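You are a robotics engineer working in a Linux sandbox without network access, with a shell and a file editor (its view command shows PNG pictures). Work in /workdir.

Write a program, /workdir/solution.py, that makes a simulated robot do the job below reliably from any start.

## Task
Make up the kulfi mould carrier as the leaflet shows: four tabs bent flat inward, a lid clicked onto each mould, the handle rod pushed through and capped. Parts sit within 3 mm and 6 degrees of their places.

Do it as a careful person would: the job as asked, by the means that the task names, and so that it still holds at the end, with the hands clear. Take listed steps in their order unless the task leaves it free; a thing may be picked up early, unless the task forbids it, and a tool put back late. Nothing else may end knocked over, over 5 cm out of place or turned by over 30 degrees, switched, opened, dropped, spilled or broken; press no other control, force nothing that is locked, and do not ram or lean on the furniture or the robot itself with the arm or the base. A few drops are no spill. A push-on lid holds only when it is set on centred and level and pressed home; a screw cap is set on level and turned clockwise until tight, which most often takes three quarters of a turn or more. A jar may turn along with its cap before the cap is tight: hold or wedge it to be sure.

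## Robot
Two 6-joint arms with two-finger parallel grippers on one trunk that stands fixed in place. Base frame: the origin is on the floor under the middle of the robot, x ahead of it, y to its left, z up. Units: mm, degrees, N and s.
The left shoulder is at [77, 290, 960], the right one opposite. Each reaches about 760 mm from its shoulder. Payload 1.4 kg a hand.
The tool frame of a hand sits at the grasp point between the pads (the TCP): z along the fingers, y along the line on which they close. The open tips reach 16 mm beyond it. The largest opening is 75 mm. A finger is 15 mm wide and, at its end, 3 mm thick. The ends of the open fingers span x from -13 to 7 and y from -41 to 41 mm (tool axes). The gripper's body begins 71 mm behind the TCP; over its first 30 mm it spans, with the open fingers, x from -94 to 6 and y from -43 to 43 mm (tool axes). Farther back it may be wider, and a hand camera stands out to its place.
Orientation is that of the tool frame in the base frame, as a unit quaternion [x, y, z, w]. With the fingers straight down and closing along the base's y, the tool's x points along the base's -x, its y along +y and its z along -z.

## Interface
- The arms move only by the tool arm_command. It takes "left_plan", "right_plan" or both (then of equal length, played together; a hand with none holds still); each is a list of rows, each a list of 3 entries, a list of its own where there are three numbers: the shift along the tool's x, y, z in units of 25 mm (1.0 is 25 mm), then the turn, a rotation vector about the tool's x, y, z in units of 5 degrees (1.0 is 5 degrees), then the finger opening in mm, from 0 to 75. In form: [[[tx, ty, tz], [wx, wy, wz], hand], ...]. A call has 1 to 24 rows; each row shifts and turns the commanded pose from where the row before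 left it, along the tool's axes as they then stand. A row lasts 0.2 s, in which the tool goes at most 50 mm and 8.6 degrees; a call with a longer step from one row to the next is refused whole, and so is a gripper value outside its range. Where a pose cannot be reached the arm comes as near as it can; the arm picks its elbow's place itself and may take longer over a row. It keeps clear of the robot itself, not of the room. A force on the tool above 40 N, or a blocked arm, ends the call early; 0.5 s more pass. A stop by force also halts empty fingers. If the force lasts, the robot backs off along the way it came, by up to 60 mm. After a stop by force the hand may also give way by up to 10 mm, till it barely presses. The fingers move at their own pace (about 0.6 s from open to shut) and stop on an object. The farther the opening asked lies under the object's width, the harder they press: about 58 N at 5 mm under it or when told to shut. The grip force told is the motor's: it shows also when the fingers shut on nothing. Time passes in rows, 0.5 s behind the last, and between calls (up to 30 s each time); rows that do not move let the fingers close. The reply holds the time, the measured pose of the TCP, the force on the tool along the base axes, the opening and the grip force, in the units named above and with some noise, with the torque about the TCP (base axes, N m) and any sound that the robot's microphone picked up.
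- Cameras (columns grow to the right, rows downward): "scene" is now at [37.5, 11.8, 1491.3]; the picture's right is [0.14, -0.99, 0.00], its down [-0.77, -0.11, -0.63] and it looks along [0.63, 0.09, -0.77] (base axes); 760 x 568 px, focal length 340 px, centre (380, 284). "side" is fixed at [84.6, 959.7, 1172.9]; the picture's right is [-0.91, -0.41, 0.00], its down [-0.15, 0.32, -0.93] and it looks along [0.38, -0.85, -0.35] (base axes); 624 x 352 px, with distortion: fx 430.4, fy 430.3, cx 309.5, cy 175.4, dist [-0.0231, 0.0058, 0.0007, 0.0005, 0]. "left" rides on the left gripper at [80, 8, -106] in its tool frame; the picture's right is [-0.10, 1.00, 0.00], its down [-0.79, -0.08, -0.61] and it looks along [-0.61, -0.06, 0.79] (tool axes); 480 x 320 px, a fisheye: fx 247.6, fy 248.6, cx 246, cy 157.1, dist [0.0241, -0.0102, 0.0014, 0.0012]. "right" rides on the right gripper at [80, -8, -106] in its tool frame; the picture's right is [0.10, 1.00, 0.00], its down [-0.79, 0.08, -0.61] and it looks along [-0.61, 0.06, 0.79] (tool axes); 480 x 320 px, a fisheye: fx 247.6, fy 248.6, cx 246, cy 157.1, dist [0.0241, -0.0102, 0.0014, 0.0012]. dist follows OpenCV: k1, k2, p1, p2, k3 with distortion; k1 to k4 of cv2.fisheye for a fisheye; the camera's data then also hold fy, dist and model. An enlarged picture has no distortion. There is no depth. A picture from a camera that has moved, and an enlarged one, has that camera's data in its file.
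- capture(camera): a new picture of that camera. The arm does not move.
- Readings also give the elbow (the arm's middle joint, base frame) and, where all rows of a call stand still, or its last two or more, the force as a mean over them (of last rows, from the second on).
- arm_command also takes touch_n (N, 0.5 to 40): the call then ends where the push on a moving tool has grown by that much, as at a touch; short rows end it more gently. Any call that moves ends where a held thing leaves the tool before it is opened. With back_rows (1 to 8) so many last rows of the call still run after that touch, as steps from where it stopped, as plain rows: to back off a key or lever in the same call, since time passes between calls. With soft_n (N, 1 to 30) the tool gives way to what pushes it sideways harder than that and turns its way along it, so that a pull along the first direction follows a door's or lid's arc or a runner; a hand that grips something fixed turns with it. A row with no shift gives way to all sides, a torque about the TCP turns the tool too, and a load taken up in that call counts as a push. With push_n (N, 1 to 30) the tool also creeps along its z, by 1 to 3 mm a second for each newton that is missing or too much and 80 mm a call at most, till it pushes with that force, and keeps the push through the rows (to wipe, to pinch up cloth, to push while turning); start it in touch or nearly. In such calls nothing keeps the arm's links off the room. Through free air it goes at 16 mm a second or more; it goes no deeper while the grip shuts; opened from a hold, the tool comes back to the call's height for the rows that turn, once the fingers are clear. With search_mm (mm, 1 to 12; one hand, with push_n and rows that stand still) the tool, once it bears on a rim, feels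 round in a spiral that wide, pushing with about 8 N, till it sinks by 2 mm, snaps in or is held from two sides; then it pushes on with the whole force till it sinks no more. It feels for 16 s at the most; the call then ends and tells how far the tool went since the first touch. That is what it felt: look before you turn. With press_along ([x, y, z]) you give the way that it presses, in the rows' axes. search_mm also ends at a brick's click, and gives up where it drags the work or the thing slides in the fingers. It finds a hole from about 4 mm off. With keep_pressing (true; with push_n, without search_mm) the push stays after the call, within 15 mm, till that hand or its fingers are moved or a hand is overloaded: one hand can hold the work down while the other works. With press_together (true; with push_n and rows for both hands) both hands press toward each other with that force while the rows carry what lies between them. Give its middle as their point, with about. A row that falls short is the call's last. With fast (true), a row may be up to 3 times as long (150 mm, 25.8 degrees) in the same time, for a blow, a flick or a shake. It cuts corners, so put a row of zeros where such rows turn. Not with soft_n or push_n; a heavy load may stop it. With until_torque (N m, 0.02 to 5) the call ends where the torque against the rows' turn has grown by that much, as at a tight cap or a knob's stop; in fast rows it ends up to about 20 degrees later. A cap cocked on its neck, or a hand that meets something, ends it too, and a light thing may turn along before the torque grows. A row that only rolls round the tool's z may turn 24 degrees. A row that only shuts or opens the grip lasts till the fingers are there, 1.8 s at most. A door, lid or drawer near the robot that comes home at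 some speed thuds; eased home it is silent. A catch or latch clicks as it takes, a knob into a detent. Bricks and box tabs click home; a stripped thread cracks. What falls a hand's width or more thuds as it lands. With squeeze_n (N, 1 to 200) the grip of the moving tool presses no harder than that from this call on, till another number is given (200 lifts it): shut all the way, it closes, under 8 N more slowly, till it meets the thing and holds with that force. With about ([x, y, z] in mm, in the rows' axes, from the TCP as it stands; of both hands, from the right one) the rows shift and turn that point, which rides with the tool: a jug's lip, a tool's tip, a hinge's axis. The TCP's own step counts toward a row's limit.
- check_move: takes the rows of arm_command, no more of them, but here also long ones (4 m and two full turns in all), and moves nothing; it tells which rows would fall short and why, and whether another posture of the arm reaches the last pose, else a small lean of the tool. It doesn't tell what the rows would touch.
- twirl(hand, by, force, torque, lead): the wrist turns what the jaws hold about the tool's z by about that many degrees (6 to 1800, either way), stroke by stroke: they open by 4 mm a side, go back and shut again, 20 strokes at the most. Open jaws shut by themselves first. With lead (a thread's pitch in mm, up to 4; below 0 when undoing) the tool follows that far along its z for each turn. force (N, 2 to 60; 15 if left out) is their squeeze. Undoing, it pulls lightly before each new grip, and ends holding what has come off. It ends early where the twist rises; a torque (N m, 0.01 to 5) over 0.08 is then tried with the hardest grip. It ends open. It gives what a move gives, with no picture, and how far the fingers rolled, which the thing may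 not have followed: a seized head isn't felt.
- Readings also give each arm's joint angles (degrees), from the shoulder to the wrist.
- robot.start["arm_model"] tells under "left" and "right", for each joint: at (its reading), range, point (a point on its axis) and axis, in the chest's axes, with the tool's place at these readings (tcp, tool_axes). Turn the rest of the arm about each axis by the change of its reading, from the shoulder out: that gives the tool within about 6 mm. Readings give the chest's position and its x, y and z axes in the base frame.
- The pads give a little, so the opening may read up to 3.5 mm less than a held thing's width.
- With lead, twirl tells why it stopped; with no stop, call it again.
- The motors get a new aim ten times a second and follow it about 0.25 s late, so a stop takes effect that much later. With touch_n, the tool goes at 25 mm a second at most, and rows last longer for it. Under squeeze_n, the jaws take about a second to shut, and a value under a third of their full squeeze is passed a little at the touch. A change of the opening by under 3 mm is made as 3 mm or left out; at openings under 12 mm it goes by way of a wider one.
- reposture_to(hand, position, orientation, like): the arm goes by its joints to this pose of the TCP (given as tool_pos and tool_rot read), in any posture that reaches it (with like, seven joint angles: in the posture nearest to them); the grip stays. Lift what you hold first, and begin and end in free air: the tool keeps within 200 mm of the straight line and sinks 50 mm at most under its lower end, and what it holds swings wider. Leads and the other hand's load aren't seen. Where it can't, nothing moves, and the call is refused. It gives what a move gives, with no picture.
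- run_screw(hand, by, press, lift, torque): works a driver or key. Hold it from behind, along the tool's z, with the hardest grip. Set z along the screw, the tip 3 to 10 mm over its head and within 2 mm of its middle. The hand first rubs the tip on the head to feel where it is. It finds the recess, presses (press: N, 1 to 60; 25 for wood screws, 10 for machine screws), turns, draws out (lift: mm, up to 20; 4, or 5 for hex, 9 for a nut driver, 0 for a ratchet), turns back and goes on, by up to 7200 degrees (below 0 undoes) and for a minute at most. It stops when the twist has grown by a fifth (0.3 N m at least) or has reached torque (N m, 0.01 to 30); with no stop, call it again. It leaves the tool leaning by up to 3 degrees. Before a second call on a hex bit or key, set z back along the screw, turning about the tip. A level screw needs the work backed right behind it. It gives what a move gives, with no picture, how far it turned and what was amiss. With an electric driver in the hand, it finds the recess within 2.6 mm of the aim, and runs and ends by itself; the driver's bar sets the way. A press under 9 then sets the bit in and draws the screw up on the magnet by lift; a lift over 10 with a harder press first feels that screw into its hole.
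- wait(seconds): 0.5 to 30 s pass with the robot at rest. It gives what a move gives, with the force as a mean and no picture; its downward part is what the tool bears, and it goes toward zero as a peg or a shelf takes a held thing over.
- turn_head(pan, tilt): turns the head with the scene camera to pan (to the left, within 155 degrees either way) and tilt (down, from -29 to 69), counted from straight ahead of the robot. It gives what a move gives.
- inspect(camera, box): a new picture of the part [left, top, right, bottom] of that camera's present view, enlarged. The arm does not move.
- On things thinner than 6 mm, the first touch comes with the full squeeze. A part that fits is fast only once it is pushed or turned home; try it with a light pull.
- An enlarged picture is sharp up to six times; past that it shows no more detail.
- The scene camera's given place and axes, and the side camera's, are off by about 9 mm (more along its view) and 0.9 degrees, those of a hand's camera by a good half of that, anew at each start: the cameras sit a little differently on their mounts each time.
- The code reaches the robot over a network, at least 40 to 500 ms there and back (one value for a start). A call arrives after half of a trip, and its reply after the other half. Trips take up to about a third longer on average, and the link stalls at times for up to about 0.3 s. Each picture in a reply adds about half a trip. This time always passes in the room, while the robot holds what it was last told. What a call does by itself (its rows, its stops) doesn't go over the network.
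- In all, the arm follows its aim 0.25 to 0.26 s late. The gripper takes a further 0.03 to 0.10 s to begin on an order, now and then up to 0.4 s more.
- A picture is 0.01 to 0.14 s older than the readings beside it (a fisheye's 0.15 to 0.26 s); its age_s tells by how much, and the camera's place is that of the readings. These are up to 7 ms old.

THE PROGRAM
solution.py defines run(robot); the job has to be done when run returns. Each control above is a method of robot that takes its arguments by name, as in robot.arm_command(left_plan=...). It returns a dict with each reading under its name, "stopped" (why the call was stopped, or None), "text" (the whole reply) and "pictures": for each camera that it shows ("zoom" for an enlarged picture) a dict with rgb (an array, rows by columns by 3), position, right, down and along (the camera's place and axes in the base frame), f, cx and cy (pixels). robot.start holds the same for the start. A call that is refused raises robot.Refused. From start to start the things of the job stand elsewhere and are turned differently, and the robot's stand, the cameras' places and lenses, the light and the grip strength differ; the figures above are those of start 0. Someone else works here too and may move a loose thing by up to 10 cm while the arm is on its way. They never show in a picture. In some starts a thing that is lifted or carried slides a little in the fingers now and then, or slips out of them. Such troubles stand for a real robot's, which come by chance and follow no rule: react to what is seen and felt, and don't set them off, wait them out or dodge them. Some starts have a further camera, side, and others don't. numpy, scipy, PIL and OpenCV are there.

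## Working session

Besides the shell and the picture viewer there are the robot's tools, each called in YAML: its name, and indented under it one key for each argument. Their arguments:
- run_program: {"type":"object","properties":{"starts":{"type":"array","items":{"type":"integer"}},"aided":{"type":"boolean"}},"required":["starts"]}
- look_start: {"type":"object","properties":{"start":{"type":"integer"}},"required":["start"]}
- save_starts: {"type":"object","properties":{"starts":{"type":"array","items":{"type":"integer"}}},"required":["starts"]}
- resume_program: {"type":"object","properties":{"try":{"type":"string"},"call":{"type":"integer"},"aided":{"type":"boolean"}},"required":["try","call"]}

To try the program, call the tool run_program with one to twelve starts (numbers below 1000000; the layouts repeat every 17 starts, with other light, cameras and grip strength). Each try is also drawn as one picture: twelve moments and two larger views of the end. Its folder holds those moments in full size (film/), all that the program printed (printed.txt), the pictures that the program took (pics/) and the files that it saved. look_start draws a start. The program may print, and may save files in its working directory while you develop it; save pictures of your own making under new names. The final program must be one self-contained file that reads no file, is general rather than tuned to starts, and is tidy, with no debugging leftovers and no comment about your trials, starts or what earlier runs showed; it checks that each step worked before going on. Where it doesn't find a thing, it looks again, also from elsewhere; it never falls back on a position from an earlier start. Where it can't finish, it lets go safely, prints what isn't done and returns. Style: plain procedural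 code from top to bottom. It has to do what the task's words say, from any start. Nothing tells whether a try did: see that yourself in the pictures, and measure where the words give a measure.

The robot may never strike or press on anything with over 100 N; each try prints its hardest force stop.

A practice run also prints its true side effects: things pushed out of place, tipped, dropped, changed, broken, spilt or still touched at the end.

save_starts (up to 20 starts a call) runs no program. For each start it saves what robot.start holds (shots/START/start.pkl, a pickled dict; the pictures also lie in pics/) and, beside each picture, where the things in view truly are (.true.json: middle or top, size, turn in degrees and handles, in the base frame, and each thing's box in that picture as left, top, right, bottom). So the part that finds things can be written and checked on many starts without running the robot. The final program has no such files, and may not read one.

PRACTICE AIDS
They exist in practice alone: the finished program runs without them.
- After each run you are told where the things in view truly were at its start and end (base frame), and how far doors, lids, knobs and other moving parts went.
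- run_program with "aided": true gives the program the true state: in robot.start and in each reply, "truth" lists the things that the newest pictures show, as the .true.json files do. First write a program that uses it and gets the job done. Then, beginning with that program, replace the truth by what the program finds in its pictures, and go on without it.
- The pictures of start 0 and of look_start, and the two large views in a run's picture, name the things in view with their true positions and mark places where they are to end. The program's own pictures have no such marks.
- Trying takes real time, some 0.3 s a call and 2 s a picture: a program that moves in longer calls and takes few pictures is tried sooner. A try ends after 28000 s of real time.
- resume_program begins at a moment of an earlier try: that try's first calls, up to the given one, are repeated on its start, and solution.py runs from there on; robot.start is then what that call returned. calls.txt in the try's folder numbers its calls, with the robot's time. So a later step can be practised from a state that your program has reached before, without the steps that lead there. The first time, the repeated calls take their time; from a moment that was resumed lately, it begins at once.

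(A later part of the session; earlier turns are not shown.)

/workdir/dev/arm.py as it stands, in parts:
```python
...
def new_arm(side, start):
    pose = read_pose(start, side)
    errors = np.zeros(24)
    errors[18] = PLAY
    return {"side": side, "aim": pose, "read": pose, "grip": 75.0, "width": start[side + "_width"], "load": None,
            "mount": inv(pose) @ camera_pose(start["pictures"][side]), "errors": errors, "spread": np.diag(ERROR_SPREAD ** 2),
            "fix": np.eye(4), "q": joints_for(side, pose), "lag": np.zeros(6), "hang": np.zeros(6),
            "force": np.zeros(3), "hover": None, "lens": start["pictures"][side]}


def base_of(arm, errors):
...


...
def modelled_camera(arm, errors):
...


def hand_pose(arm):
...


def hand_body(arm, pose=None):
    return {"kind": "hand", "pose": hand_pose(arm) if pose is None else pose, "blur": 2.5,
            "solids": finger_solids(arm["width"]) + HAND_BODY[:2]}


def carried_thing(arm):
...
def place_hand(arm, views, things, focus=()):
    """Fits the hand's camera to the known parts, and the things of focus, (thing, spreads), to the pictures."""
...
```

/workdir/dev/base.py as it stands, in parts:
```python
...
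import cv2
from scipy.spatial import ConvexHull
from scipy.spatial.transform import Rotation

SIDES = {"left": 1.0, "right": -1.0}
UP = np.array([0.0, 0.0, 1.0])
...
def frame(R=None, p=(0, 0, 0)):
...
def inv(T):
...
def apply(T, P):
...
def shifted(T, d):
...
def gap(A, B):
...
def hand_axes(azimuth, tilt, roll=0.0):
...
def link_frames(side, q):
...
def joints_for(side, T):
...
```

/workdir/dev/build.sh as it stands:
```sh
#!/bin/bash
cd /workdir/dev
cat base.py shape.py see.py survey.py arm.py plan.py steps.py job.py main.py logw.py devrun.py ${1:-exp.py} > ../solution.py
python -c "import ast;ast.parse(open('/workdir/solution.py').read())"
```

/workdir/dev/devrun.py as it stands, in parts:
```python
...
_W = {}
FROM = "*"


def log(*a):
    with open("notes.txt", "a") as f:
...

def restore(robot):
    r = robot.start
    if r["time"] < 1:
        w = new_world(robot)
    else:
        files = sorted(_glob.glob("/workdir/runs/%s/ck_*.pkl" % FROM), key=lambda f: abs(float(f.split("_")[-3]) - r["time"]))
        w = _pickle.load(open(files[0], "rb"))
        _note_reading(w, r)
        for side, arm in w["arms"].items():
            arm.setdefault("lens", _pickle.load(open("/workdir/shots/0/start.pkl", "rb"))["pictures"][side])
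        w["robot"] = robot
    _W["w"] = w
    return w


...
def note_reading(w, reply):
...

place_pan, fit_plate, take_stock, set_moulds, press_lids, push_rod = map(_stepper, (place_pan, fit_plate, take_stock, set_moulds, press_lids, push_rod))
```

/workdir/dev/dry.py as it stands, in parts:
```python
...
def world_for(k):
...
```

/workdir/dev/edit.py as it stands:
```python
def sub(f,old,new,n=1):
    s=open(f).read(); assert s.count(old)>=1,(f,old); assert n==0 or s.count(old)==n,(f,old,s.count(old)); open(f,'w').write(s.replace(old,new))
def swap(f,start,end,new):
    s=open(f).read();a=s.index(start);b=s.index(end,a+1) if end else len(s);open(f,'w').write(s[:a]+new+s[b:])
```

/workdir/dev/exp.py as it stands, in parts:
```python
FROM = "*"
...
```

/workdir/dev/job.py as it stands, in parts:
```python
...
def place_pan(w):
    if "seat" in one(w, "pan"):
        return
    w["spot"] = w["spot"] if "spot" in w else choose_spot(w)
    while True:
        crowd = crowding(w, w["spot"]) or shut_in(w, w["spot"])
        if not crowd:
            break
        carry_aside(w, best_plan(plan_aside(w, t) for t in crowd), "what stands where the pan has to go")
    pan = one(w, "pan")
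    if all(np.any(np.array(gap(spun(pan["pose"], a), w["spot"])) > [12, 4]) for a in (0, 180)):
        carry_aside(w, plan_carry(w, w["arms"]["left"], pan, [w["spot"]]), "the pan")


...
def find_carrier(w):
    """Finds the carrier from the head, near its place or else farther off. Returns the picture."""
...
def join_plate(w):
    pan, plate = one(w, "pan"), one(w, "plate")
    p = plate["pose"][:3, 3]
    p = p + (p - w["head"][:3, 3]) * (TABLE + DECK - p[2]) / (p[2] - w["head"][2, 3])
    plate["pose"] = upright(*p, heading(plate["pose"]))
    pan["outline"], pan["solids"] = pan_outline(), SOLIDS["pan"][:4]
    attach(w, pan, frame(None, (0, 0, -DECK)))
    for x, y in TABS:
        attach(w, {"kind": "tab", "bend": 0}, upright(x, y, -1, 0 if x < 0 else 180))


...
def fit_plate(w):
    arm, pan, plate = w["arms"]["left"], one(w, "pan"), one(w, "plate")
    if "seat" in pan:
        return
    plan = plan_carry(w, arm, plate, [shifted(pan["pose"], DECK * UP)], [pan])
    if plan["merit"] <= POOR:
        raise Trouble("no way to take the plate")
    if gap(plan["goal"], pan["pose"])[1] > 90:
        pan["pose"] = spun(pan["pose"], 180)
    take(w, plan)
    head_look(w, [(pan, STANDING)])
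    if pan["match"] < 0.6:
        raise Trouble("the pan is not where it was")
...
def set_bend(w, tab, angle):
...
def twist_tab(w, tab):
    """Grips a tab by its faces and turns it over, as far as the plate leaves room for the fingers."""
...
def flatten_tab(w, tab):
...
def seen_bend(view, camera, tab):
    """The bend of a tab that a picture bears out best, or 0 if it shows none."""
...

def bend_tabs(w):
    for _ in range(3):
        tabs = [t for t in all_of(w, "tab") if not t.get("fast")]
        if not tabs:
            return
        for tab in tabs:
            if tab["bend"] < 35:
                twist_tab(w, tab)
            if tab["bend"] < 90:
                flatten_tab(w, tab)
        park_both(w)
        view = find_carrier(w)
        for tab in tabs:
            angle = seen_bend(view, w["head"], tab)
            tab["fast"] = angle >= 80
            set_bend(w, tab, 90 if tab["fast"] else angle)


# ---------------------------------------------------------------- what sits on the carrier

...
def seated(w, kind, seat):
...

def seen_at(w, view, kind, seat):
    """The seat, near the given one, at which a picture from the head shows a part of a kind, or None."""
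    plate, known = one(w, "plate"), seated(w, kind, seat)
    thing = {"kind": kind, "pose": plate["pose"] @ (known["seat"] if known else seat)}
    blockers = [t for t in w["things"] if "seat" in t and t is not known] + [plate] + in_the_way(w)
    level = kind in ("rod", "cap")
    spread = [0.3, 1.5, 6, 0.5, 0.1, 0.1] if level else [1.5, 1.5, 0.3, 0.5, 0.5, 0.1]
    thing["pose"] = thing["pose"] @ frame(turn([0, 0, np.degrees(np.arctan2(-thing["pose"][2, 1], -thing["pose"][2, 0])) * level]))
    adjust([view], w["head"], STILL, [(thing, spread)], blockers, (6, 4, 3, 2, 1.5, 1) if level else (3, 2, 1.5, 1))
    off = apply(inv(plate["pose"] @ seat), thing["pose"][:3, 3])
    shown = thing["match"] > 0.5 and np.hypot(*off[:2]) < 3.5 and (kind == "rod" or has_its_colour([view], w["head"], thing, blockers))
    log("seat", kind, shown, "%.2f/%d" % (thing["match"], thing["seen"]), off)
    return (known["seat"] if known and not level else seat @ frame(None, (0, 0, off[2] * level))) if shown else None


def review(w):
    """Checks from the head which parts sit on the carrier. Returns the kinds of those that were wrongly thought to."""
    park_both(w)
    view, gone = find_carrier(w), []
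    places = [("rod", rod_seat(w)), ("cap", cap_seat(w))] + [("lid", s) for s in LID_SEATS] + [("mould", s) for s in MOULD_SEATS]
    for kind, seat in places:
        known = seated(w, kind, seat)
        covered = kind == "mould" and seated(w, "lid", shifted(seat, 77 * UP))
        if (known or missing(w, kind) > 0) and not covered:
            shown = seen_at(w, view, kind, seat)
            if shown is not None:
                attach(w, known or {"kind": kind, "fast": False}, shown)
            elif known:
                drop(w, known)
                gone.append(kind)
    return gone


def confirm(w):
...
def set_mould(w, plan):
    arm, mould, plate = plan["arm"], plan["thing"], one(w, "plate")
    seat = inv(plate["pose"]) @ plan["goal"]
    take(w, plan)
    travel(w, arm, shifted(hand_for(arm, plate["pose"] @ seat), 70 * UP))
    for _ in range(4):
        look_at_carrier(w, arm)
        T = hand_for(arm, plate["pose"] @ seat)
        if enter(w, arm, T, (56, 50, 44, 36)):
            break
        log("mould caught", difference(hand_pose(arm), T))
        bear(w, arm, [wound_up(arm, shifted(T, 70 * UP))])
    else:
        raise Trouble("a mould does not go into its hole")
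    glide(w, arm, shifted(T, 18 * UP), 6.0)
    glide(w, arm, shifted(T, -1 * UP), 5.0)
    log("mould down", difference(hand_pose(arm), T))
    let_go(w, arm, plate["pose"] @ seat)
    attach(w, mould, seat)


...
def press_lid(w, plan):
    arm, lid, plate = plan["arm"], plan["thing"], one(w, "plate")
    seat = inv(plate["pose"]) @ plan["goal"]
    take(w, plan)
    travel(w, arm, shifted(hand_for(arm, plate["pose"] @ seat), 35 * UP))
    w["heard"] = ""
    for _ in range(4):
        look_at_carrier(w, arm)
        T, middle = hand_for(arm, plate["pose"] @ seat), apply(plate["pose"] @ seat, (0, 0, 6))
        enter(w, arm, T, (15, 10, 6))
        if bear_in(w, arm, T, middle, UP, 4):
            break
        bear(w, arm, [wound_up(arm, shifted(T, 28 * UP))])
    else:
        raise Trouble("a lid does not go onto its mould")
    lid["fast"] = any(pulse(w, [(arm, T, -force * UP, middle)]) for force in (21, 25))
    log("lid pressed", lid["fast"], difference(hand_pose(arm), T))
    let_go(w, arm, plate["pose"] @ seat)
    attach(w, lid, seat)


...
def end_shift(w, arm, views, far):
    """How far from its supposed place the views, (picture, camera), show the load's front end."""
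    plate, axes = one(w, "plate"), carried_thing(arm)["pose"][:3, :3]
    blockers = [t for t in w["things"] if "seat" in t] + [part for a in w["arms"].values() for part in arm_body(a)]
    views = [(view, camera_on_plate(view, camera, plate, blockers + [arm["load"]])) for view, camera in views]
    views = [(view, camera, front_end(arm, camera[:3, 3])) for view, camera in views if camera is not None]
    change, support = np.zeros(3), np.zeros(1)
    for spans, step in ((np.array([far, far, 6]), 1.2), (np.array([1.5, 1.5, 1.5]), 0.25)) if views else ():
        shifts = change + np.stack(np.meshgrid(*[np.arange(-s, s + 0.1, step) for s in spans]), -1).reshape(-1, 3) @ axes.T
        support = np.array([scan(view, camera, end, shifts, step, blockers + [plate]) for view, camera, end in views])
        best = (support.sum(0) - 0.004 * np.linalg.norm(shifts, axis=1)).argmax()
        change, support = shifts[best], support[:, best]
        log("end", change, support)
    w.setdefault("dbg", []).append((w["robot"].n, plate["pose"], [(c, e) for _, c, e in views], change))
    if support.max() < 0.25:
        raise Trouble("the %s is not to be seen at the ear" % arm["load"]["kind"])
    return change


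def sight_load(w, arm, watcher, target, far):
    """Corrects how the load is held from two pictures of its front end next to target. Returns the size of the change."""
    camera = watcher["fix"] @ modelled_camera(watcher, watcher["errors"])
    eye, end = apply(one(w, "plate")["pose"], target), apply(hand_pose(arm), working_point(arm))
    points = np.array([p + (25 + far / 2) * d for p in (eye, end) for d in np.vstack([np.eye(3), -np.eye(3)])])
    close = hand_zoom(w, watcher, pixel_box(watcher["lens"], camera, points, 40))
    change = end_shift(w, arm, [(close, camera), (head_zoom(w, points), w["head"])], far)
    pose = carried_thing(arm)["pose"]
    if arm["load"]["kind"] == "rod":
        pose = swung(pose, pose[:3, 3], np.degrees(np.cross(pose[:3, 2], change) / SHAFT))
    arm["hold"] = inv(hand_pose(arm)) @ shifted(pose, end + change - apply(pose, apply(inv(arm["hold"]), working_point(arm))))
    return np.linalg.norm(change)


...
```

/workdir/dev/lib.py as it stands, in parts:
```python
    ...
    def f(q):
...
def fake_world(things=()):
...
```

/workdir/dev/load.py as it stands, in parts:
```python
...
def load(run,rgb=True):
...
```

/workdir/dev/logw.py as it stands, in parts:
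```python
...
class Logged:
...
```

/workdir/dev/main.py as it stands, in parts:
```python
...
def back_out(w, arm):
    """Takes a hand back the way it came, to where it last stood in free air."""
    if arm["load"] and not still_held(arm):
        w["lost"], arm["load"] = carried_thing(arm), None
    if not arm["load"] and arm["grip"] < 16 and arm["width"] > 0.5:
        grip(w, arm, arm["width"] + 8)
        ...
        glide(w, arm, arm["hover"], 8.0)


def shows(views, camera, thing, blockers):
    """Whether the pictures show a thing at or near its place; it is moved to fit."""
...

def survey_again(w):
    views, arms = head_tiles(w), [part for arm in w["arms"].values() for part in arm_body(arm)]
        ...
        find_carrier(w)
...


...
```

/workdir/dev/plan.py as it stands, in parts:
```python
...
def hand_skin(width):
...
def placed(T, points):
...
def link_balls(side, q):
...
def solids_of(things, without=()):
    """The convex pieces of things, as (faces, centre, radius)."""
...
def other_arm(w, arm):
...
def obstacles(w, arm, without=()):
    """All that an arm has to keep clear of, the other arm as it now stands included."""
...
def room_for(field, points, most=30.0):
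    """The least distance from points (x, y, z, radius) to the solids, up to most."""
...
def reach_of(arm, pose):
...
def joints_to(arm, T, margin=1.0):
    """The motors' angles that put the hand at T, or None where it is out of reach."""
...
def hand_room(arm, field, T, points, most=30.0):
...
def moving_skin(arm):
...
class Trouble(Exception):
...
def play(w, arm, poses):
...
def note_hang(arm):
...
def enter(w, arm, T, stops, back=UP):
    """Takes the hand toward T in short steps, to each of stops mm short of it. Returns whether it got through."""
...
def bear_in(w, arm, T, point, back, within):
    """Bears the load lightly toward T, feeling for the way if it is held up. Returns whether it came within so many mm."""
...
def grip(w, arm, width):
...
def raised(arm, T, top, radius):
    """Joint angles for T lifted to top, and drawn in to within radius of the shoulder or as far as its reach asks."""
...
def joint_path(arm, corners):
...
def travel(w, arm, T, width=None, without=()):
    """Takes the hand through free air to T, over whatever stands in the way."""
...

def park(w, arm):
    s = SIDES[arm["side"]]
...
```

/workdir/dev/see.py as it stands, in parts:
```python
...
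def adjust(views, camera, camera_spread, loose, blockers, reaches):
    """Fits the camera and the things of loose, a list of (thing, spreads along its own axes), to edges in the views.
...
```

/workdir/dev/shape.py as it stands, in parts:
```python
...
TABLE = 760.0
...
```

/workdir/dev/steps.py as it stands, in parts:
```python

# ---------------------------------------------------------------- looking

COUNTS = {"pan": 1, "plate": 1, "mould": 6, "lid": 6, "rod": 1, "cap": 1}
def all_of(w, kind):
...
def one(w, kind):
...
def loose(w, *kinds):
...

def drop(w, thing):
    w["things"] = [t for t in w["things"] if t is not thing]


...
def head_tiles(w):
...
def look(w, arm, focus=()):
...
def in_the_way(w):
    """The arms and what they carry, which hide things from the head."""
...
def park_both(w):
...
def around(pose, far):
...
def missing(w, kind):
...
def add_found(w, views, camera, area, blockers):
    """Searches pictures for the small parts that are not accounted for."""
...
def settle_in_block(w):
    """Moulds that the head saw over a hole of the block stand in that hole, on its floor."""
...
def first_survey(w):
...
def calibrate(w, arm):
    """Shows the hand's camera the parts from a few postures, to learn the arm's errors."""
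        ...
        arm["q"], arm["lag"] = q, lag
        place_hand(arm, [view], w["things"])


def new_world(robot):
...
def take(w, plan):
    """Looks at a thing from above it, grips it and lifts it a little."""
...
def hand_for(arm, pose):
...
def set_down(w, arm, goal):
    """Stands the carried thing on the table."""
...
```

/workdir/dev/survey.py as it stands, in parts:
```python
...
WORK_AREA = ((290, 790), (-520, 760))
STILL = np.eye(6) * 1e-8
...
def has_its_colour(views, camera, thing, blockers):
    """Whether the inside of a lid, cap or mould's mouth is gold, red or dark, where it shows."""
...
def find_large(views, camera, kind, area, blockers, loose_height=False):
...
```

```bash
cd /workdir/dev; python - <<'E'
from edit import *
swap('job.py','def seen_at(','def review','''def seen_at(w, view, kind, seat):
    """The seat, near the given one, at which a picture from the head shows a part of a kind, or None."""
    plate, known, level = one(w, "plate"), seated(w, kind, seat), kind in ("rod", "cap")
    thing = {"kind": kind, "pose": plate["pose"] @ seat}
    blockers = [t for t in w["things"] if "seat" in t and t is not known] + [plate] + in_the_way(w)
    spread, reaches = ([0.3, 1.5, 6, 0.5, 0.1, 0.1], (8, 6, 4, 3, 2, 1)) if level else ([2, 2, 0.1, 0.01, 0.01, 0.01], (4, 3, 2, 1.5, 1))
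    adjust([view], w["head"], STILL, [(thing, spread)], blockers, reaches)
    off = apply(inv(plate["pose"] @ seat), thing["pose"][:3, 3])
    shown = thing["match"] > 0.62 and np.hypot(*off[:2]) < 4.5 and (kind == "rod" or has_its_colour([view], w["head"], thing, blockers))
    log("seat", kind, shown, "%.2f/%d" % (thing["match"], thing["seen"]), off)
    return seat @ frame(None, off) if shown else None


''')
sub('job.py','''        T, middle = hand_for(arm, plate["pose"] @ seat), apply(plate["pose"] @ seat, (0, 0, 6))
        enter(w, arm, T, (15, 10, 6))
        if bear_in(w, arm, T, middle, UP, 4):
''','''        T, middle = hand_for(arm, plate["pose"] @ seat), apply(plate["pose"] @ seat, (0, 0, 6))
        mouth = shifted(T, 0.8 * (mould["pose"][:3, 3] - middle) * [1, 1, 0])
        enter(w, arm, mouth, (15, 10, 6))
        if bear_in(w, arm, mouth, middle, UP, 4):
''')
sub('job.py','''    seat = inv(plate["pose"]) @ plan["goal"]
    take(w, plan)
    travel(w, arm, shifted(hand_for(arm, plate["pose"] @ seat), 35 * UP))
''','''    seat = inv(plate["pose"]) @ plan["goal"]
    mould = seated(w, "mould", shifted(seat, -77 * UP))
    take(w, plan)
    travel(w, arm, shifted(hand_for(arm, plate["pose"] @ seat), 35 * UP))
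''')
swap('job.py','def bend_tabs(w):','# ------','''def bend_tabs(w):
    while True:
        tabs = [t for t in all_of(w, "tab") if not t["fast"] and t["rounds"] < 4]
        if not tabs:
            return
        for tab in tabs:
            if tab["bend"] < 35:
                twist_tab(w, tab)
            if tab["bend"] < 90:
                flatten_tab(w, tab)
        park_both(w)
        view = find_carrier(w)
        for tab in tabs:
            angle = seen_bend(view, w["head"], tab)
            tab["fast"], tab["rounds"] = angle >= 80, tab["rounds"] + 1
            set_bend(w, tab, 90 if tab["fast"] else angle)


''')
sub('job.py','{"kind": "tab", "bend": 0}','{"kind": "tab", "bend": 0, "fast": False, "rounds": 0}')
swap('main.py','def survey_again','','''def carrier_built(w):
    return bool(all_of(w, "tab"))


def all_found(w):
    return all(missing(w, kind) <= 0 for kind in COUNTS)


def search_by_hand(w):
    """Looks for missing parts with the hands' cameras, from above each stretch of the table."""
    for side, y, roll in (("left", 160, 70), ("left", 330, 0), ("left", 470, 0), ("right", -10, -70), ("right", -190, 0)):
        arm = w["arms"][side]
        T = frame(hand_axes(np.degrees(np.arctan2(y - 300 * SIDES[side], 380)), 8, roll), (440, y, 985))
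        if not all_found(w) and hand_room(arm, solids_of(w["things"]), T, hand_skin(75)) > 15:
            park(w, other_arm(w, arm))
            travel(w, arm, T, 75)
            view = look(w, arm)
            add_found(w, [view], hand_camera(arm), (WORK_AREA[0], (y - 220, y + 220)), [hand_body(arm)])
    park_both(w)


def find_pan_and_plate(w, views):
    for kind in ("pan", "plate"):
        known = one(w, kind)
        if not (known and shows(views, w["head"], known, w["things"] + in_the_way(w))):
            drop(w, known)
            w["things"] += [t for t in [find_large(views, w["head"], kind, WORK_AREA, w["things"] + in_the_way(w))] if t]


def survey_again(w):
    """Brings all that is known of the table up to date."""
    park_both(w)
    views, arms = head_tiles(w), in_the_way(w)
    if carrier_built(w):
        review(w)
        for cover in all_of(w, "cover"):
            others = [t for t in w["things"] if t is not cover]
            cover.update(find_large(views, w["head"], "stand", around(cover["pose"], 110), others + arms) or {})
    else:
        find_pan_and_plate(w, views)
    for thing in loose(w, "mould", "lid", "cap", "rod"):
        if not shows(views, w["head"], thing, w["things"] + arms):
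            drop(w, thing)
    add_found(w, views, w["head"], WORK_AREA, arms)
    settle_in_block(w)
    log("surveyed", {k: missing(w, k) for k in COUNTS if missing(w, k)})
    search_by_hand(w)


def free_hands(w):
    """Backs both hands out of the work, sets down what they hold and takes them clear."""
    note_reading(w, w["robot"].wait(seconds=1))
    for arm in w["arms"].values():
        back_out(w, arm)
    for arm in w["arms"].values():
        if arm["load"]:
            park(w, other_arm(w, arm))
            set_down(w, arm, arm["load"]["home"])
    park_both(w)


# ---------------------------------------------------------------- the job

def get_ready(w):
    if "front" not in w:
        first_survey(w)
        log("first", {k: missing(w, k) for k in COUNTS if missing(w, k)})
    for arm in w["arms"].values():
        if not arm["calibrated"]:
            calibrate(w, arm)
            park(w, arm)
    for kind in ("pan", "plate"):
        if missing(w, kind):
            raise Trouble("the %s is not to be seen" % kind)


def take_stock(w):
    """Looks over the table once the plate has uncovered its stand."""
    if "stock" not in w:
        survey_again(w)
        w["stock"] = True


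def left_to_do(w):
    def count(kind):
        return sum("seat" in t and t.get("fast", kind in ("pan", "mould", "rod")) for t in all_of(w, kind))

    steps = [("plate over the tabs", "pan", 1), ("tabs bent flat", "tab", 4), ("moulds in the holes", "mould", 6),
             ("lids clicked on", "lid", 6), ("rod through the eyes", "rod", 1), ("cap clicked on", "cap", 1)]
    return ["%s (%d of %d)" % (name, count(kind), wanted) for name, kind, wanted in steps if count(kind) < wanted]


def run(robot):
    w = new_world(robot)
    for attempt in range(16):
        try:
            if attempt:
                free_hands(w)
            if attempt and "front" in w:
                survey_again(w)
            for step in (get_ready, place_pan, fit_plate, bend_tabs, take_stock, set_moulds, press_lids, push_rod, press_cap):
                step(w)
            break
        except Exception as trouble:
            log("TROUBLE", trouble, _where(trouble))
            print("Taking stock, because %s." % trouble)
    for _ in range(3):
        try:
            free_hands(w)
            break
        except Exception as trouble:
            print("The hands are not clear yet, because %s." % trouble)
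    print("Not done: %s." % "; ".join(left_to_do(w)) if left_to_do(w) else "The carrier is made up.")
''')
sub('main.py','''        w["lost"], arm["load"] = carried_thing(arm), None
''','''        arm["load"] = None
''')
sub('job.py','{"kind": kind, "fast": False}, shown)','{"kind": kind, "fast": kind in ("mould", "rod")}, shown)')
sub('arm.py','"hover": None, "lens"','"hover": None, "calibrated": False, "lens"')
sub('arm.py','''def hand_body(''','''def hand_camera(arm):
    return arm["fix"] @ modelled_camera(arm, arm["errors"])


def hand_body(''')
sub('job.py','watcher["fix"] @ modelled_camera(watcher, watcher["errors"])','hand_camera(watcher)')
sub('steps.py','''        place_hand(arm, [view], w["things"])
''','''        place_hand(arm, [view], w["things"])
    arm["calibrated"] = True
''')
sub('job.py','''    w.setdefault("dbg", []).append((w["robot"].n, plate["pose"], [(c, e) for _, c, e in views], change))
''','')
sub('job.py','''    if "seat" in one(w, "pan"):
        return
''','''    if carrier_built(w):
        return
''')
sub('job.py','''    if "seat" in pan:
        return
''','''    if carrier_built(w):
        return
''')
sub('devrun.py','''def restore(robot):
    r = robot.start
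    if r["time"] < 1:
        w = new_world(robot)
''','''def _where(e):
    return [f.name for f in _tb.extract_tb(e.__traceback__)][1:] if isinstance(e, Trouble) else "".join(_tb.format_exception(e))


_new_world = new_world


def new_world(robot):
    robot = Logged(robot)
    r = robot.start
    if r["time"] < 1:
        w = _new_world(robot)
''')
sub('devrun.py','''            arm.setdefault("lens", _pickle.load(open("/workdir/shots/0/start.pkl", "rb"))["pictures"][side])
''','''            arm.setdefault("calibrated", True)
        for t in all_of(w, "tab"):
            t.setdefault("rounds", 0), t.setdefault("fast", False)
''')
swap('devrun.py','place_pan, fit_plate, take_stock','','''get_ready, place_pan, fit_plate, survey_again, set_moulds, press_lids, push_rod = map(_stepper, (get_ready, place_pan, fit_plate, survey_again, set_moulds, press_lids, push_rod))
_run = run


def run(robot):
    t0 = _time.time()
    _run(robot)
    log("real", _time.time() - t0, left_to_do(_W["w"]))
''')
open('exp.py','w').write('\n\nFROM = "*"\n')
E
cat dry.py; ./build.sh
```

```text
from lib import *
import lib,copy
from layouts import layout
W=pickle.load(open('world.pkl','rb'))
def world_for(k):
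    if k in W: things=[{'kind':t['kind'],'pose':t['pose']} for t in W[k][1]]
    else:
        things=[]
        if k==0: things=[{'kind':t['kind'],'pose':t['pose']} for t in pickle.load(open(glob.glob('/workdir/runs/006_start0/ck_cal*')[0],'rb'))['things']]
        else: return None
    for kind, under in (("plate", "cover"), ("rod", "cradle")):
        for t in [t for t in things if t["kind"] == kind]:
            along = t["pose"][:3, 0 if kind == "plate" else 2]
            things.append({"kind": under, "pose": upright(*t["pose"][:2, 3], TABLE, np.degrees(np.arctan2(along[1], along[0])))})
    w=fake_world(things);w["front"] = min(t["pose"][0, 3] for t in things if t["kind"] in ("lid", "cap", "mould", "rod"))
    for arm in w['arms'].values():
        arm['errors'][:]=0;arm['aim']=arm['read']=link_frames(arm['side'],arm['q'])[-1]
    return w
out=[]
def send(w,moves):
    for arm,poses in moves:
        arm['aim']=arm['read']=poses[-1];q=joints_for(arm['side'],poses[-1])
        if q is not None: arm['q']=q
        arm['width']=max(arm['grip'],w.get('size',0)-1 if arm['grip']==0 and w.get('taking') else arm['width'] if arm['load'] else 0)
    w['heard']='snap'
def sight_load(*a): return 0
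def wound_up(arm,T,force=None,point=None):
    if joints_to(arm,T,-1.5) is None: raise Trouble('reach')
    return T
def look(w,arm,focus=()):
    for t,_ in focus:
        t['match'],t['seen']=1,100
        w['size']=HANDLING[t['kind']][0]
def head_look(w,focus,*a,**k):
    for arm in w['arms'].values():
        if arm['load']: carried_thing(arm)
    for t,_ in focus: t['match'],t['seen']=1,100
_take=take
def take(w,plan):
    z=(plan['pose']@plan['grasp'])[2,2]
    g=plan['goal'];out.append('%s%s%.0f/%.0f%s'%(plan['arm']['side'][0].upper(),plan['thing']['kind'][:3],np.degrees(np.arccos(-z)),plan['merit'],'>(%d,%d)'%tuple(g[:2,3]) if g is not None and abs(g[2,3]-TABLE)<0.1 else ''))
    w['taking']=True;_take(w,plan);w['taking']=False
def log(*a):
    if a[0] in('twist','poke'): out.append('%s%s%s'%(a[1][0].upper(),a[0][0],a[2])+('l%d' %a[3] if a[0]=='twist' and a[3] else '')+('short' if a[0]=='twist' and a[4]<45 else ''))
    if a[0] in ('rod','cap'): out.append(' '.join(str(np.round(x,1)) if not isinstance(x,str) else x for x in a))
def feel_for_slots(*a): return True
def seen_bend(*a): return 90
for n in 'send sight_load wound_up look head_look take log feel_for_slots seen_bend'.split(): setattr(lib,n,globals()[n])
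if __name__=='__main__':
    for k in [int(a) for a in sys.argv[1:]] or [0]+list(W):
        w=world_for(k);out.clear();t0=time.time()
        try:
            for step in (place_pan,fit_plate,bend_tabs,set_moulds,press_lids,push_rod,press_cap):
                step(w);out.append('|')
        except Trouble as e: out.append('TROUBLE '+str(e))
        print(k,'%.0fs'%(time.time()-t0),*out,flush=True)
```

```bash
cd /workdir/dev; python - <<'E'
from edit import *
sub('main.py','''def carrier_built(w):
    return bool(all_of(w, "tab"))


''','')
sub('steps.py','''def drop(w, thing):''','''def carrier_built(w):
    return bool(all_of(w, "tab"))


def drop(w, thing):''')
sub('dry.py',"def seen_bend(*a): return 90","def seen_bend(*a): return 90\ndef review(w):\n    park_both(w);return []")
sub('dry.py',"feel_for_slots seen_bend'","feel_for_slots seen_bend review'")
sub('dry.py',"    w=fake_world(things)","    things+=[{'kind':'bottle','pose':t['pose']@frame(None,(-91,1166,0))} for t in things if t['kind']=='beam']\n    w=fake_world(things)")
E
./build.sh; (python dry.py 0 1 2 3 4 5 > d1.txt 2>&1 &  python dry.py 6 9 10 13 14 15 16 > d2.txt 2>&1; wait); cut -c1-620 d1.txt d2.txt | sed 's/\[[^]]*\]//g'
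```

```text
0 17s Rlid10/8>(388,-380) Llid10/8>(388,320) Rlid20/6>(388,-280) Lpan15/9>(430,120) | Lpla15/8 | Lt5.8 Lp7.3 Lt5.7short Lp9.0 Lt6.8 Rp7.6 Lt7.4l12 Lp6.8 | Rmou48/5 Rmou40/6 Rmou40/5 Lmou61/-0 Rmou48/5 Rmou40/4 | Llid10/7 Rlid38/6 Llid20/6 Rlid20/5 Rlid30/6 Rlid20/6 | rod 6.3   Lrod32/6 | Lcap30/6>(388,-80) cap 1.9    Rcap0/2 |
1 19s Rlid10/8>(335,-320) Rlid10/7>(375,-400) Lmou20/7>(415,-80) Lpan15/9>(400,160) | Lpla15/8 | Lt6.1 Lp7.2 Lt8.8 Lp8.8 Lt6.9 Rp7.0 Lt8.3 Lp8.6 | Lmou20/6 Lmou30/6 Rmou40/5 Rmou30/6 Lmou55/0 Rmou55/3 | Llid10/7 Rlid38/6 Llid20/6 Rlid30/6 Rlid30/2 Rlid20/6 | rod 6.6   Lrod0/7 | Lcap0/9>(355,-40) cap 2.2    Rcap0/2 |
2 15s Llid10/7>(366,340) Lpan15/7>(400,130) | Lpla16/7 | Lt5.8 Lp7.3 Lt7.0 Lp8.9 Lt6.7 Rp8.1 Lt8.1 Lp7.9 | Rmou40/5 Rmou40/5 Rmou48/4 Rmou61/4 Lmou55/0 Rmou55/3 | Llid10/7 Llid10/7 Llid20/7 Rlid20/7 Rlid20/7 Rlid30/3 | rod 6.3   Lrod40/6 | TROUBLE no way to move the cap to the right hand
3 15s Rlid10/8>(419,-280) Lmou10/8>(379,340) Rlid10/8>(419,-380) Lpan15/8>(420,110) | Lpla26/6 | Rt5.7l25 Lp7.4 Lt5.7short Lp9.0 Lt6.7 Rp8.0 Lt7.4l12 Lp6.8 | Lmou10/8 Lmou30/6 Rmou30/6 Lmou40/2 Rmou48/5 Rmou55/4 | Llid10/7 Rlid30/6 Rlid30/6 Rlid20/7 Rlid20/7 Rlid10/8 | rod 6.3   Lrod8/6 | Lcap10/7>(379,-100) cap 1.9    Rcap0/2 |
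4 11s Rlid10/8>(387,-400) Rcap0/6>(387,-180) Lpan15/8>(400,70) | Lpla15/7 | Rt6.1 Lp7.6 Lt3.7short Lp8.9 Lt6.5 Rp7.9 Lt7.3l12 Rp7.8 | Rmou30/6 Rmou20/6 Rmou40/5 Rmou40/-0 Rmou48/5 Rmou55/4 | Llid20/6 Rlid20/7 Rlid20/7 Rlid20/7 Rlid10/8 Rlid20/6 | rod 5.8   Lrod0/6 | cap 1.7    Rcap0/2 |
5 20s Rlid10/8>(420,-300) Rlid20/7>(360,-380) Llid10/8>(360,360) Lmou10/7>(480,360) Lpan15/6>(410,130) | Lpla25/6 | Lt5.8 Lp7.3 Lt7.0 Lp8.9 Lt6.8 Rp7.7 Lt7.3 Lp7.5 | Lmou10/8 Lmou30/6 Rmou40/5 Rmou30/6 Lmou55/0 Rmou55/3 | Llid10/7 Llid10/7 Rlid30/6 Rlid20/6 Rlid20/6 Rlid45/3 | rod 6.4   Lrod0/6 | Lcap20/7>(380,-80) cap 2.1    Rcap0/2 |
6 9s Lcap0/6>(392,-80) Rmou40/6>(432,-380) Lpan15/6>(430,150) | Lpla26/6 | Lt6.1 Lp7.2 Lt7.1 Lp8.9 Lt7.0 Rp6.7 Lt7.5l12 Lp7.3 | Rmou48/5 Rmou40/6 Rmou40/5 Rmou55/-1 Rmou48/5 Rmou61/3 | Llid10/5 TROUBLE no free way for the left arm
9 19s Lmou10/8>(350,320) Rlid10/8>(350,-100) Rlid10/8>(350,-280) Rlid20/7>(430,-340) Lpan15/8>(400,120) | Lpla26/6 | Rt6.0l25 Lp7.4 Lt7.0 Lp9.0 Lt6.7 Rp8.0 Lt7.6 Lp7.7 | Lmou10/8 Lmou30/6 Rmou30/6 Rmou40/6 Lmou55/-0 Rmou55/4 | Llid10/7 Rlid30/6 Rlid30/6 Rlid20/7 Rlid20/7 Rlid45/3 | rod 6.4   Lrod8/6 | Lcap0/6>(390,-80) cap 2.0    Rcap0/2 |
10 19s Lmou10/8>(373,300) Rlid10/8>(373,-300) Rmou20/7>(433,-360) Lpan15/8>(400,90) | Lpla18/7 | Rt6.0l25 Lp7.5 Lt3.8short Lp8.9 Lt6.5 Rp8.0 Lt7.3l12 Rp7.8 | Lmou10/8 Rmou30/6 Rmou30/6 Rmou20/7 Rmou55/4 Rmou61/4 | Llid20/6 Rlid30/6 Rlid30/6 Rlid20/7 Llid30/5 Rlid45/-13>(433,-160) Rlid10/8 | rod 5.4   Lrod48/5 | Lcap20/7>(353,-120) cap 1.8    Rcap0/2 |
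13 13s Rlid10/8>(402,-320) Rmou20/7>(362,-400) Lmou10/8>(362,460) Lpan15/8>(410,100) | Lpla15/7 | Rt6.0l25 Lp7.4 Lt5.6short Lp9.0 Lt6.6 Rp8.0 Lt7.4l12 Lp7.0 | Lmou10/8 Rmou30/6 Rmou30/6 Lmou40/2 Rmou40/5 Rmou55/4 | Llid10/7 Rlid30/6 Llid20/7 Rlid20/7 Rlid20/7 TROUBLE no way to move a lid to the carrier
14 17s Rmou30/6>(355,-260) Rlid30/6>(375,-360) Lpan15/9>(440,140) | Lpla15/8 | Lt6.0 Lp7.2 Lt5.8short Lp8.9 Lt7.0 Rp6.8 Lt7.4l12 Lp6.9 | Lmou30/5 Rmou40/6 Rmou40/5 Rmou30/2 Rmou48/5 Rmou40/3 | Llid10/7 Rlid38/6 Llid20/6 Llid20/6 Rlid30/6 Rlid20/6 | rod 6.4   Lrod0/6 | Lcap0/8>(355,-60) cap 1.7    Rcap0/2 TROUBLE no free way for the right arm
15 13s Lcap0/9>(379,320) Rlid10/8>(359,-300) Rlid20/7>(419,-380) Lmou20/7>(399,380) Lpan15/8>(400,120) | Lpla15/7 | Rt6.0l25 Lp7.4 Lt7.0 Lp9.0 Lt6.7 Rp8.0 Lt7.6 Lp7.7 | Lmou10/8 Rmou30/6 Rmou30/6 Rmou30/6 Lmou30/5 Rmou48/4 TROUBLE no free way for the right arm
16 2s Llid20/7>(350,480) Lpan15/8>(400,80) TROUBLE no free way for the left arm
```

```bash
cd /workdir/dev; cat > t42.py <<'E'
from dry import *
import traceback
_travel=lib.travel
def travel(w,arm,T,width=None,without=()):
    try: _travel(w,arm,T,width,without)
    except Trouble as e:
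        print(e,[f.name for f in traceback.extract_stack()][-4:-1],arm['load'] and arm['load']['kind'],hand_pose(arm)[:3,3],T[:3,3],arm['q'],joints_to(arm,T,-1))
        for P in (hand_pose(arm),T):
            pts=np.vstack([placed(P,moving_skin(arm)),link_balls(arm['side'],joints_to(arm,P,-1))])
            print('  ',[(t['kind'],round(float(r),1)) for t in w['things'] for r in [room_for(solids_of([t]),pts,30)] if r<30],'all',room_for(obstacles(w,arm),pts,30))
        pickle.dump((dict(w,robot=None),arm['side'],T),open('fail%d.pkl'%k,'wb'))
        raise
lib.travel=travel
for k in map(int,sys.argv[1:]):
    w=world_for(k)
    try:
        for step in (place_pan,fit_plate,bend_tabs,set_moulds,press_lids,push_rod,press_cap): step(w)
    except Trouble as e: print(k,e)
E
(python t42.py 6 14 > d1.txt 2>&1 & python t42.py 15 16 > d2.txt 2>&1; wait); cat d1.txt d2.txt
```

```text
no free way for the left arm ['press_lid', 'take', 'take'] None [ 200.  540. 1010.] [463.16 -24.54 823.3 ] [-59.75   0.11  96.78  71.12  90.05   0.24] [38.43 69.52 30.76 70.02 92.48 14.22]
   [] all 30
   [('plate', 12.9)] all 12.906501951141092
6 no free way for the left arm
no free way for the right arm ['review', 'park_both', 'park'] None [440.  -37.7 895. ] [ 200. -540. 1010.] [ 13.86  42.41 120.65 -73.06  13.86  12.  ] [-59.75   0.11  96.78  71.12  90.05   0.24]
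   [('block', 20.1)] all 20.090024990388894
   [] all 30
14 no free way for the right arm
no free way for the right arm ['set_mould', 'take', 'take'] None [ 200. -540. 1010.] [ 676.87 -172.8   889.82] [-59.75   0.11  96.78  71.12  90.05   0.24] [11.59 53.05 58.78 20.17 89.7  -0.27]
   [] all 30
   [('beam', 14.3), ('mould', 27.7)] all 14.298582910882535
15 no free way for the right arm
no free way for the left arm ['carry_aside', 'take', 'take'] None [346.95 477.74 820.59] [526.58 152.94 857.  ] [-31.57  16.55 124.15  19.35  91.51   4.16] [17.51 49.31 61.59 54.84 94.71 17.92]
   [('bottle', 10.7)] all 10.689672534518149
   [('pan', 22.3)] all 22.27076737299103
16 no free way for the left arm
```

```bash
cd /workdir/dev; python - <<'E'
from edit import *
sub('base.py','from scipy.spatial import ConvexHull\n','from scipy.sparse.csgraph import dijkstra\nfrom scipy.spatial import ConvexHull\n')
swap('plan.py','def travel(','def park(','''def shortest_way(arm, corners, spare):
    """The quickest chain of corners from the first to the second along which spare, of joint angles, stays high enough."""
    poses = [link_frames(arm["side"], q)[-1] for q in corners]
    costs, known = np.array([[3 + max(np.array(gap(a, b)) / (31, 6.2)) for a in poses] for b in poses]), {}

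    def leg(a, b):
        if (a, b) not in known:
            known[a, b] = np.inf
            for q in joint_path(arm, [corners[a], (corners[a] + corners[b]) / 2, corners[b]]):
                known[a, b] = min(known[a, b], spare(q)) if known[a, b] > -10 else known[a, b]
        return known[a, b]

    for least in (0, -5, -10):
        cost = costs * [k < 2 or spare(q) > least for k, q in enumerate(corners)]
        while True:
            before, chain = dijkstra(cost, indices=0, return_predecessors=True)[1], [1]
            while chain[0] > 0:
                chain.insert(0, before[chain[0]])
            if chain[0] < 0:
                break
            blocked = next(((a, b) for a, b in zip(chain, chain[1:]) if leg(a, b) < least), None)
            if blocked is None:
                return [corners[k] for k in chain]
            cost[blocked] = 0
    raise Trouble("there is no free way for the %s arm" % arm["side"])


def travel(w, arm, T, width=None):
    """Takes the hand through free air to T, over or round whatever stands in the way."""
    start = hand_pose(arm)
    arm["fix"], arm["hover"] = np.eye(4), None
    goal, field = joints_to(arm, T, -1.0), obstacles(w, arm)
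    if goal is None:
        raise Trouble("a pose is out of the %s arm's reach" % arm["side"])
    if width is not None and width != arm["grip"]:
        grip(w, arm, width)
    points, base = moving_skin(arm), base_of(arm, arm["errors"])

    def room(q):
        P = np.vstack([placed(base @ link_frames(arm["side"], q + arm["errors"][6:12])[-1], points), link_balls(arm["side"], q)])
        return min(room_for(field, P, 20.0), P[:, 2].min() - TABLE)

    first = joints_for(arm["side"], arm["aim"])
    first = arm["q"] if first is None else first
    ends = [(link_frames(arm["side"], q)[-1], room(q)) for q in (first, goal)]

    def spare(q):
        P = link_frames(arm["side"], q)[-1]
        return room(q) - min([18.0] + [r - 2 + 0.2 * gap(P, E)[0] for E, r in ends])

    lifts = [(900, 800), (935, 800), (970, 800)] + [(z, r) for z in (1010, 1060) for r in (800, 520, 400)]
    corners = [raised(arm, P, top, radius) for P in (start, T) for top, radius in lifts if top > P[2, 3] + 10 or reach_of(arm, P) > radius]
    corners += [np.r_[a[0], *fold, b[4:]] for a in (first, goal) for b in (first, goal) for fold in ((0, 92, 72), (15, 70, 70))]
    path = joint_path(arm, shortest_way(arm, [first, goal] + [q for q in corners if q is not None], spare))
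    play(w, arm, [link_frames(arm["side"], q)[-1] for q in path])
    note_hang(arm)
    arm["hover"] = T


''')
sub('dry.py','''    for arm,poses in moves:
''','''    for arm,poses in moves:
        w['rows']=w.get('rows',0)+len(poses)
''')
sub('dry.py',"'%.0fs'%(time.time()-t0),","'%.0fs'%(time.time()-t0),w['rows'],")
E
grep -n "travel(.*\[" *.py | grep -v "^t\|^e" | cut -c1-150 | head -5; (python dry.py 0 1 2 3 4 5 > d1.txt 2>&1 &  python dry.py 6 9 10 13 14 15 16 > d2.txt 2>&1; wait); cat d1.txt d2.txt | sed 's/\[[^]]*\]//g' | awk '{printf "%s %s %s ... ", $1,$2,$3; for(i=NF-9;i<=NF;i++) printf "%s ", $i; print ""}'
```

```text
job.py:189:    travel(w, arm, shifted(hand_for(arm, pan["pose"]), (DECK + 42) * UP))
job.py:262:    travel(w, arm, shifted(tab_approach(tab, G, plan["lean"]), 45 * UP), 16)
job.py:295:    travel(w, arm, shifted(plan["pose"], 45 * UP), 0)
job.py:424:    travel(w, arm, shifted(hand_for(arm, plate["pose"] @ seat), 70 * UP))
job.py:457:    travel(w, arm, shifted(hand_for(arm, plate["pose"] @ seat), 35 * UP))
0 22s 2853 ... | rod 6.3 Lrod32/6 | Lcap30/6>(388,-80) cap 1.9 Rcap0/2 | 
1 23s 2841 ... | rod 6.6 Lrod0/7 | Lcap0/9>(355,-40) cap 2.2 Rcap0/2 | 
2 18s 2204 ... no way to move the cap to the right hand 
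3 21s 2842 ... | rod 6.3 Lrod8/6 | Lcap10/7>(379,-100) cap 1.9 Rcap0/2 | 
4 16s 2592 ... Rlid20/6 | rod 5.8 Lrod0/6 | cap 1.7 Rcap0/2 | 
5 28s 2792 ... | rod 6.4 Lrod0/6 | Lcap20/7>(380,-80) cap 2.1 Rcap0/2 | 
6 19s 2666 ... Rlid20/6 | rod 6.4 Lrod8/6 | cap 2.2 Rcap0/2 | 
9 23s 2901 ... | rod 6.4 Lrod8/6 | Lcap0/6>(390,-80) cap 2.0 Rcap0/2 | 
10 23s 2876 ... | rod 5.4 Lrod48/5 | Lcap20/7>(353,-120) cap 1.8 Rcap0/2 | 
13 18s 2201 ... TROUBLE no way to move a lid to the carrier 
14 23s 2681 ... | rod 6.4 Lrod0/6 | Lcap0/8>(355,-60) cap 1.7 Rcap0/2 | 
15 30s 2909 ... | rod 4.1 Lrod49/4 | Lcap10/8>(379,-80) cap 2.0 Rcap0/2 | 
16 17s 2690 ... | rod 3.7 Lrod20/4 | Lcap10/7>(350,-120) cap 1.7 Rcap0/2 | 
```

```bash
cd /workdir/dev; ./build.sh
```

```text
(no output)
```

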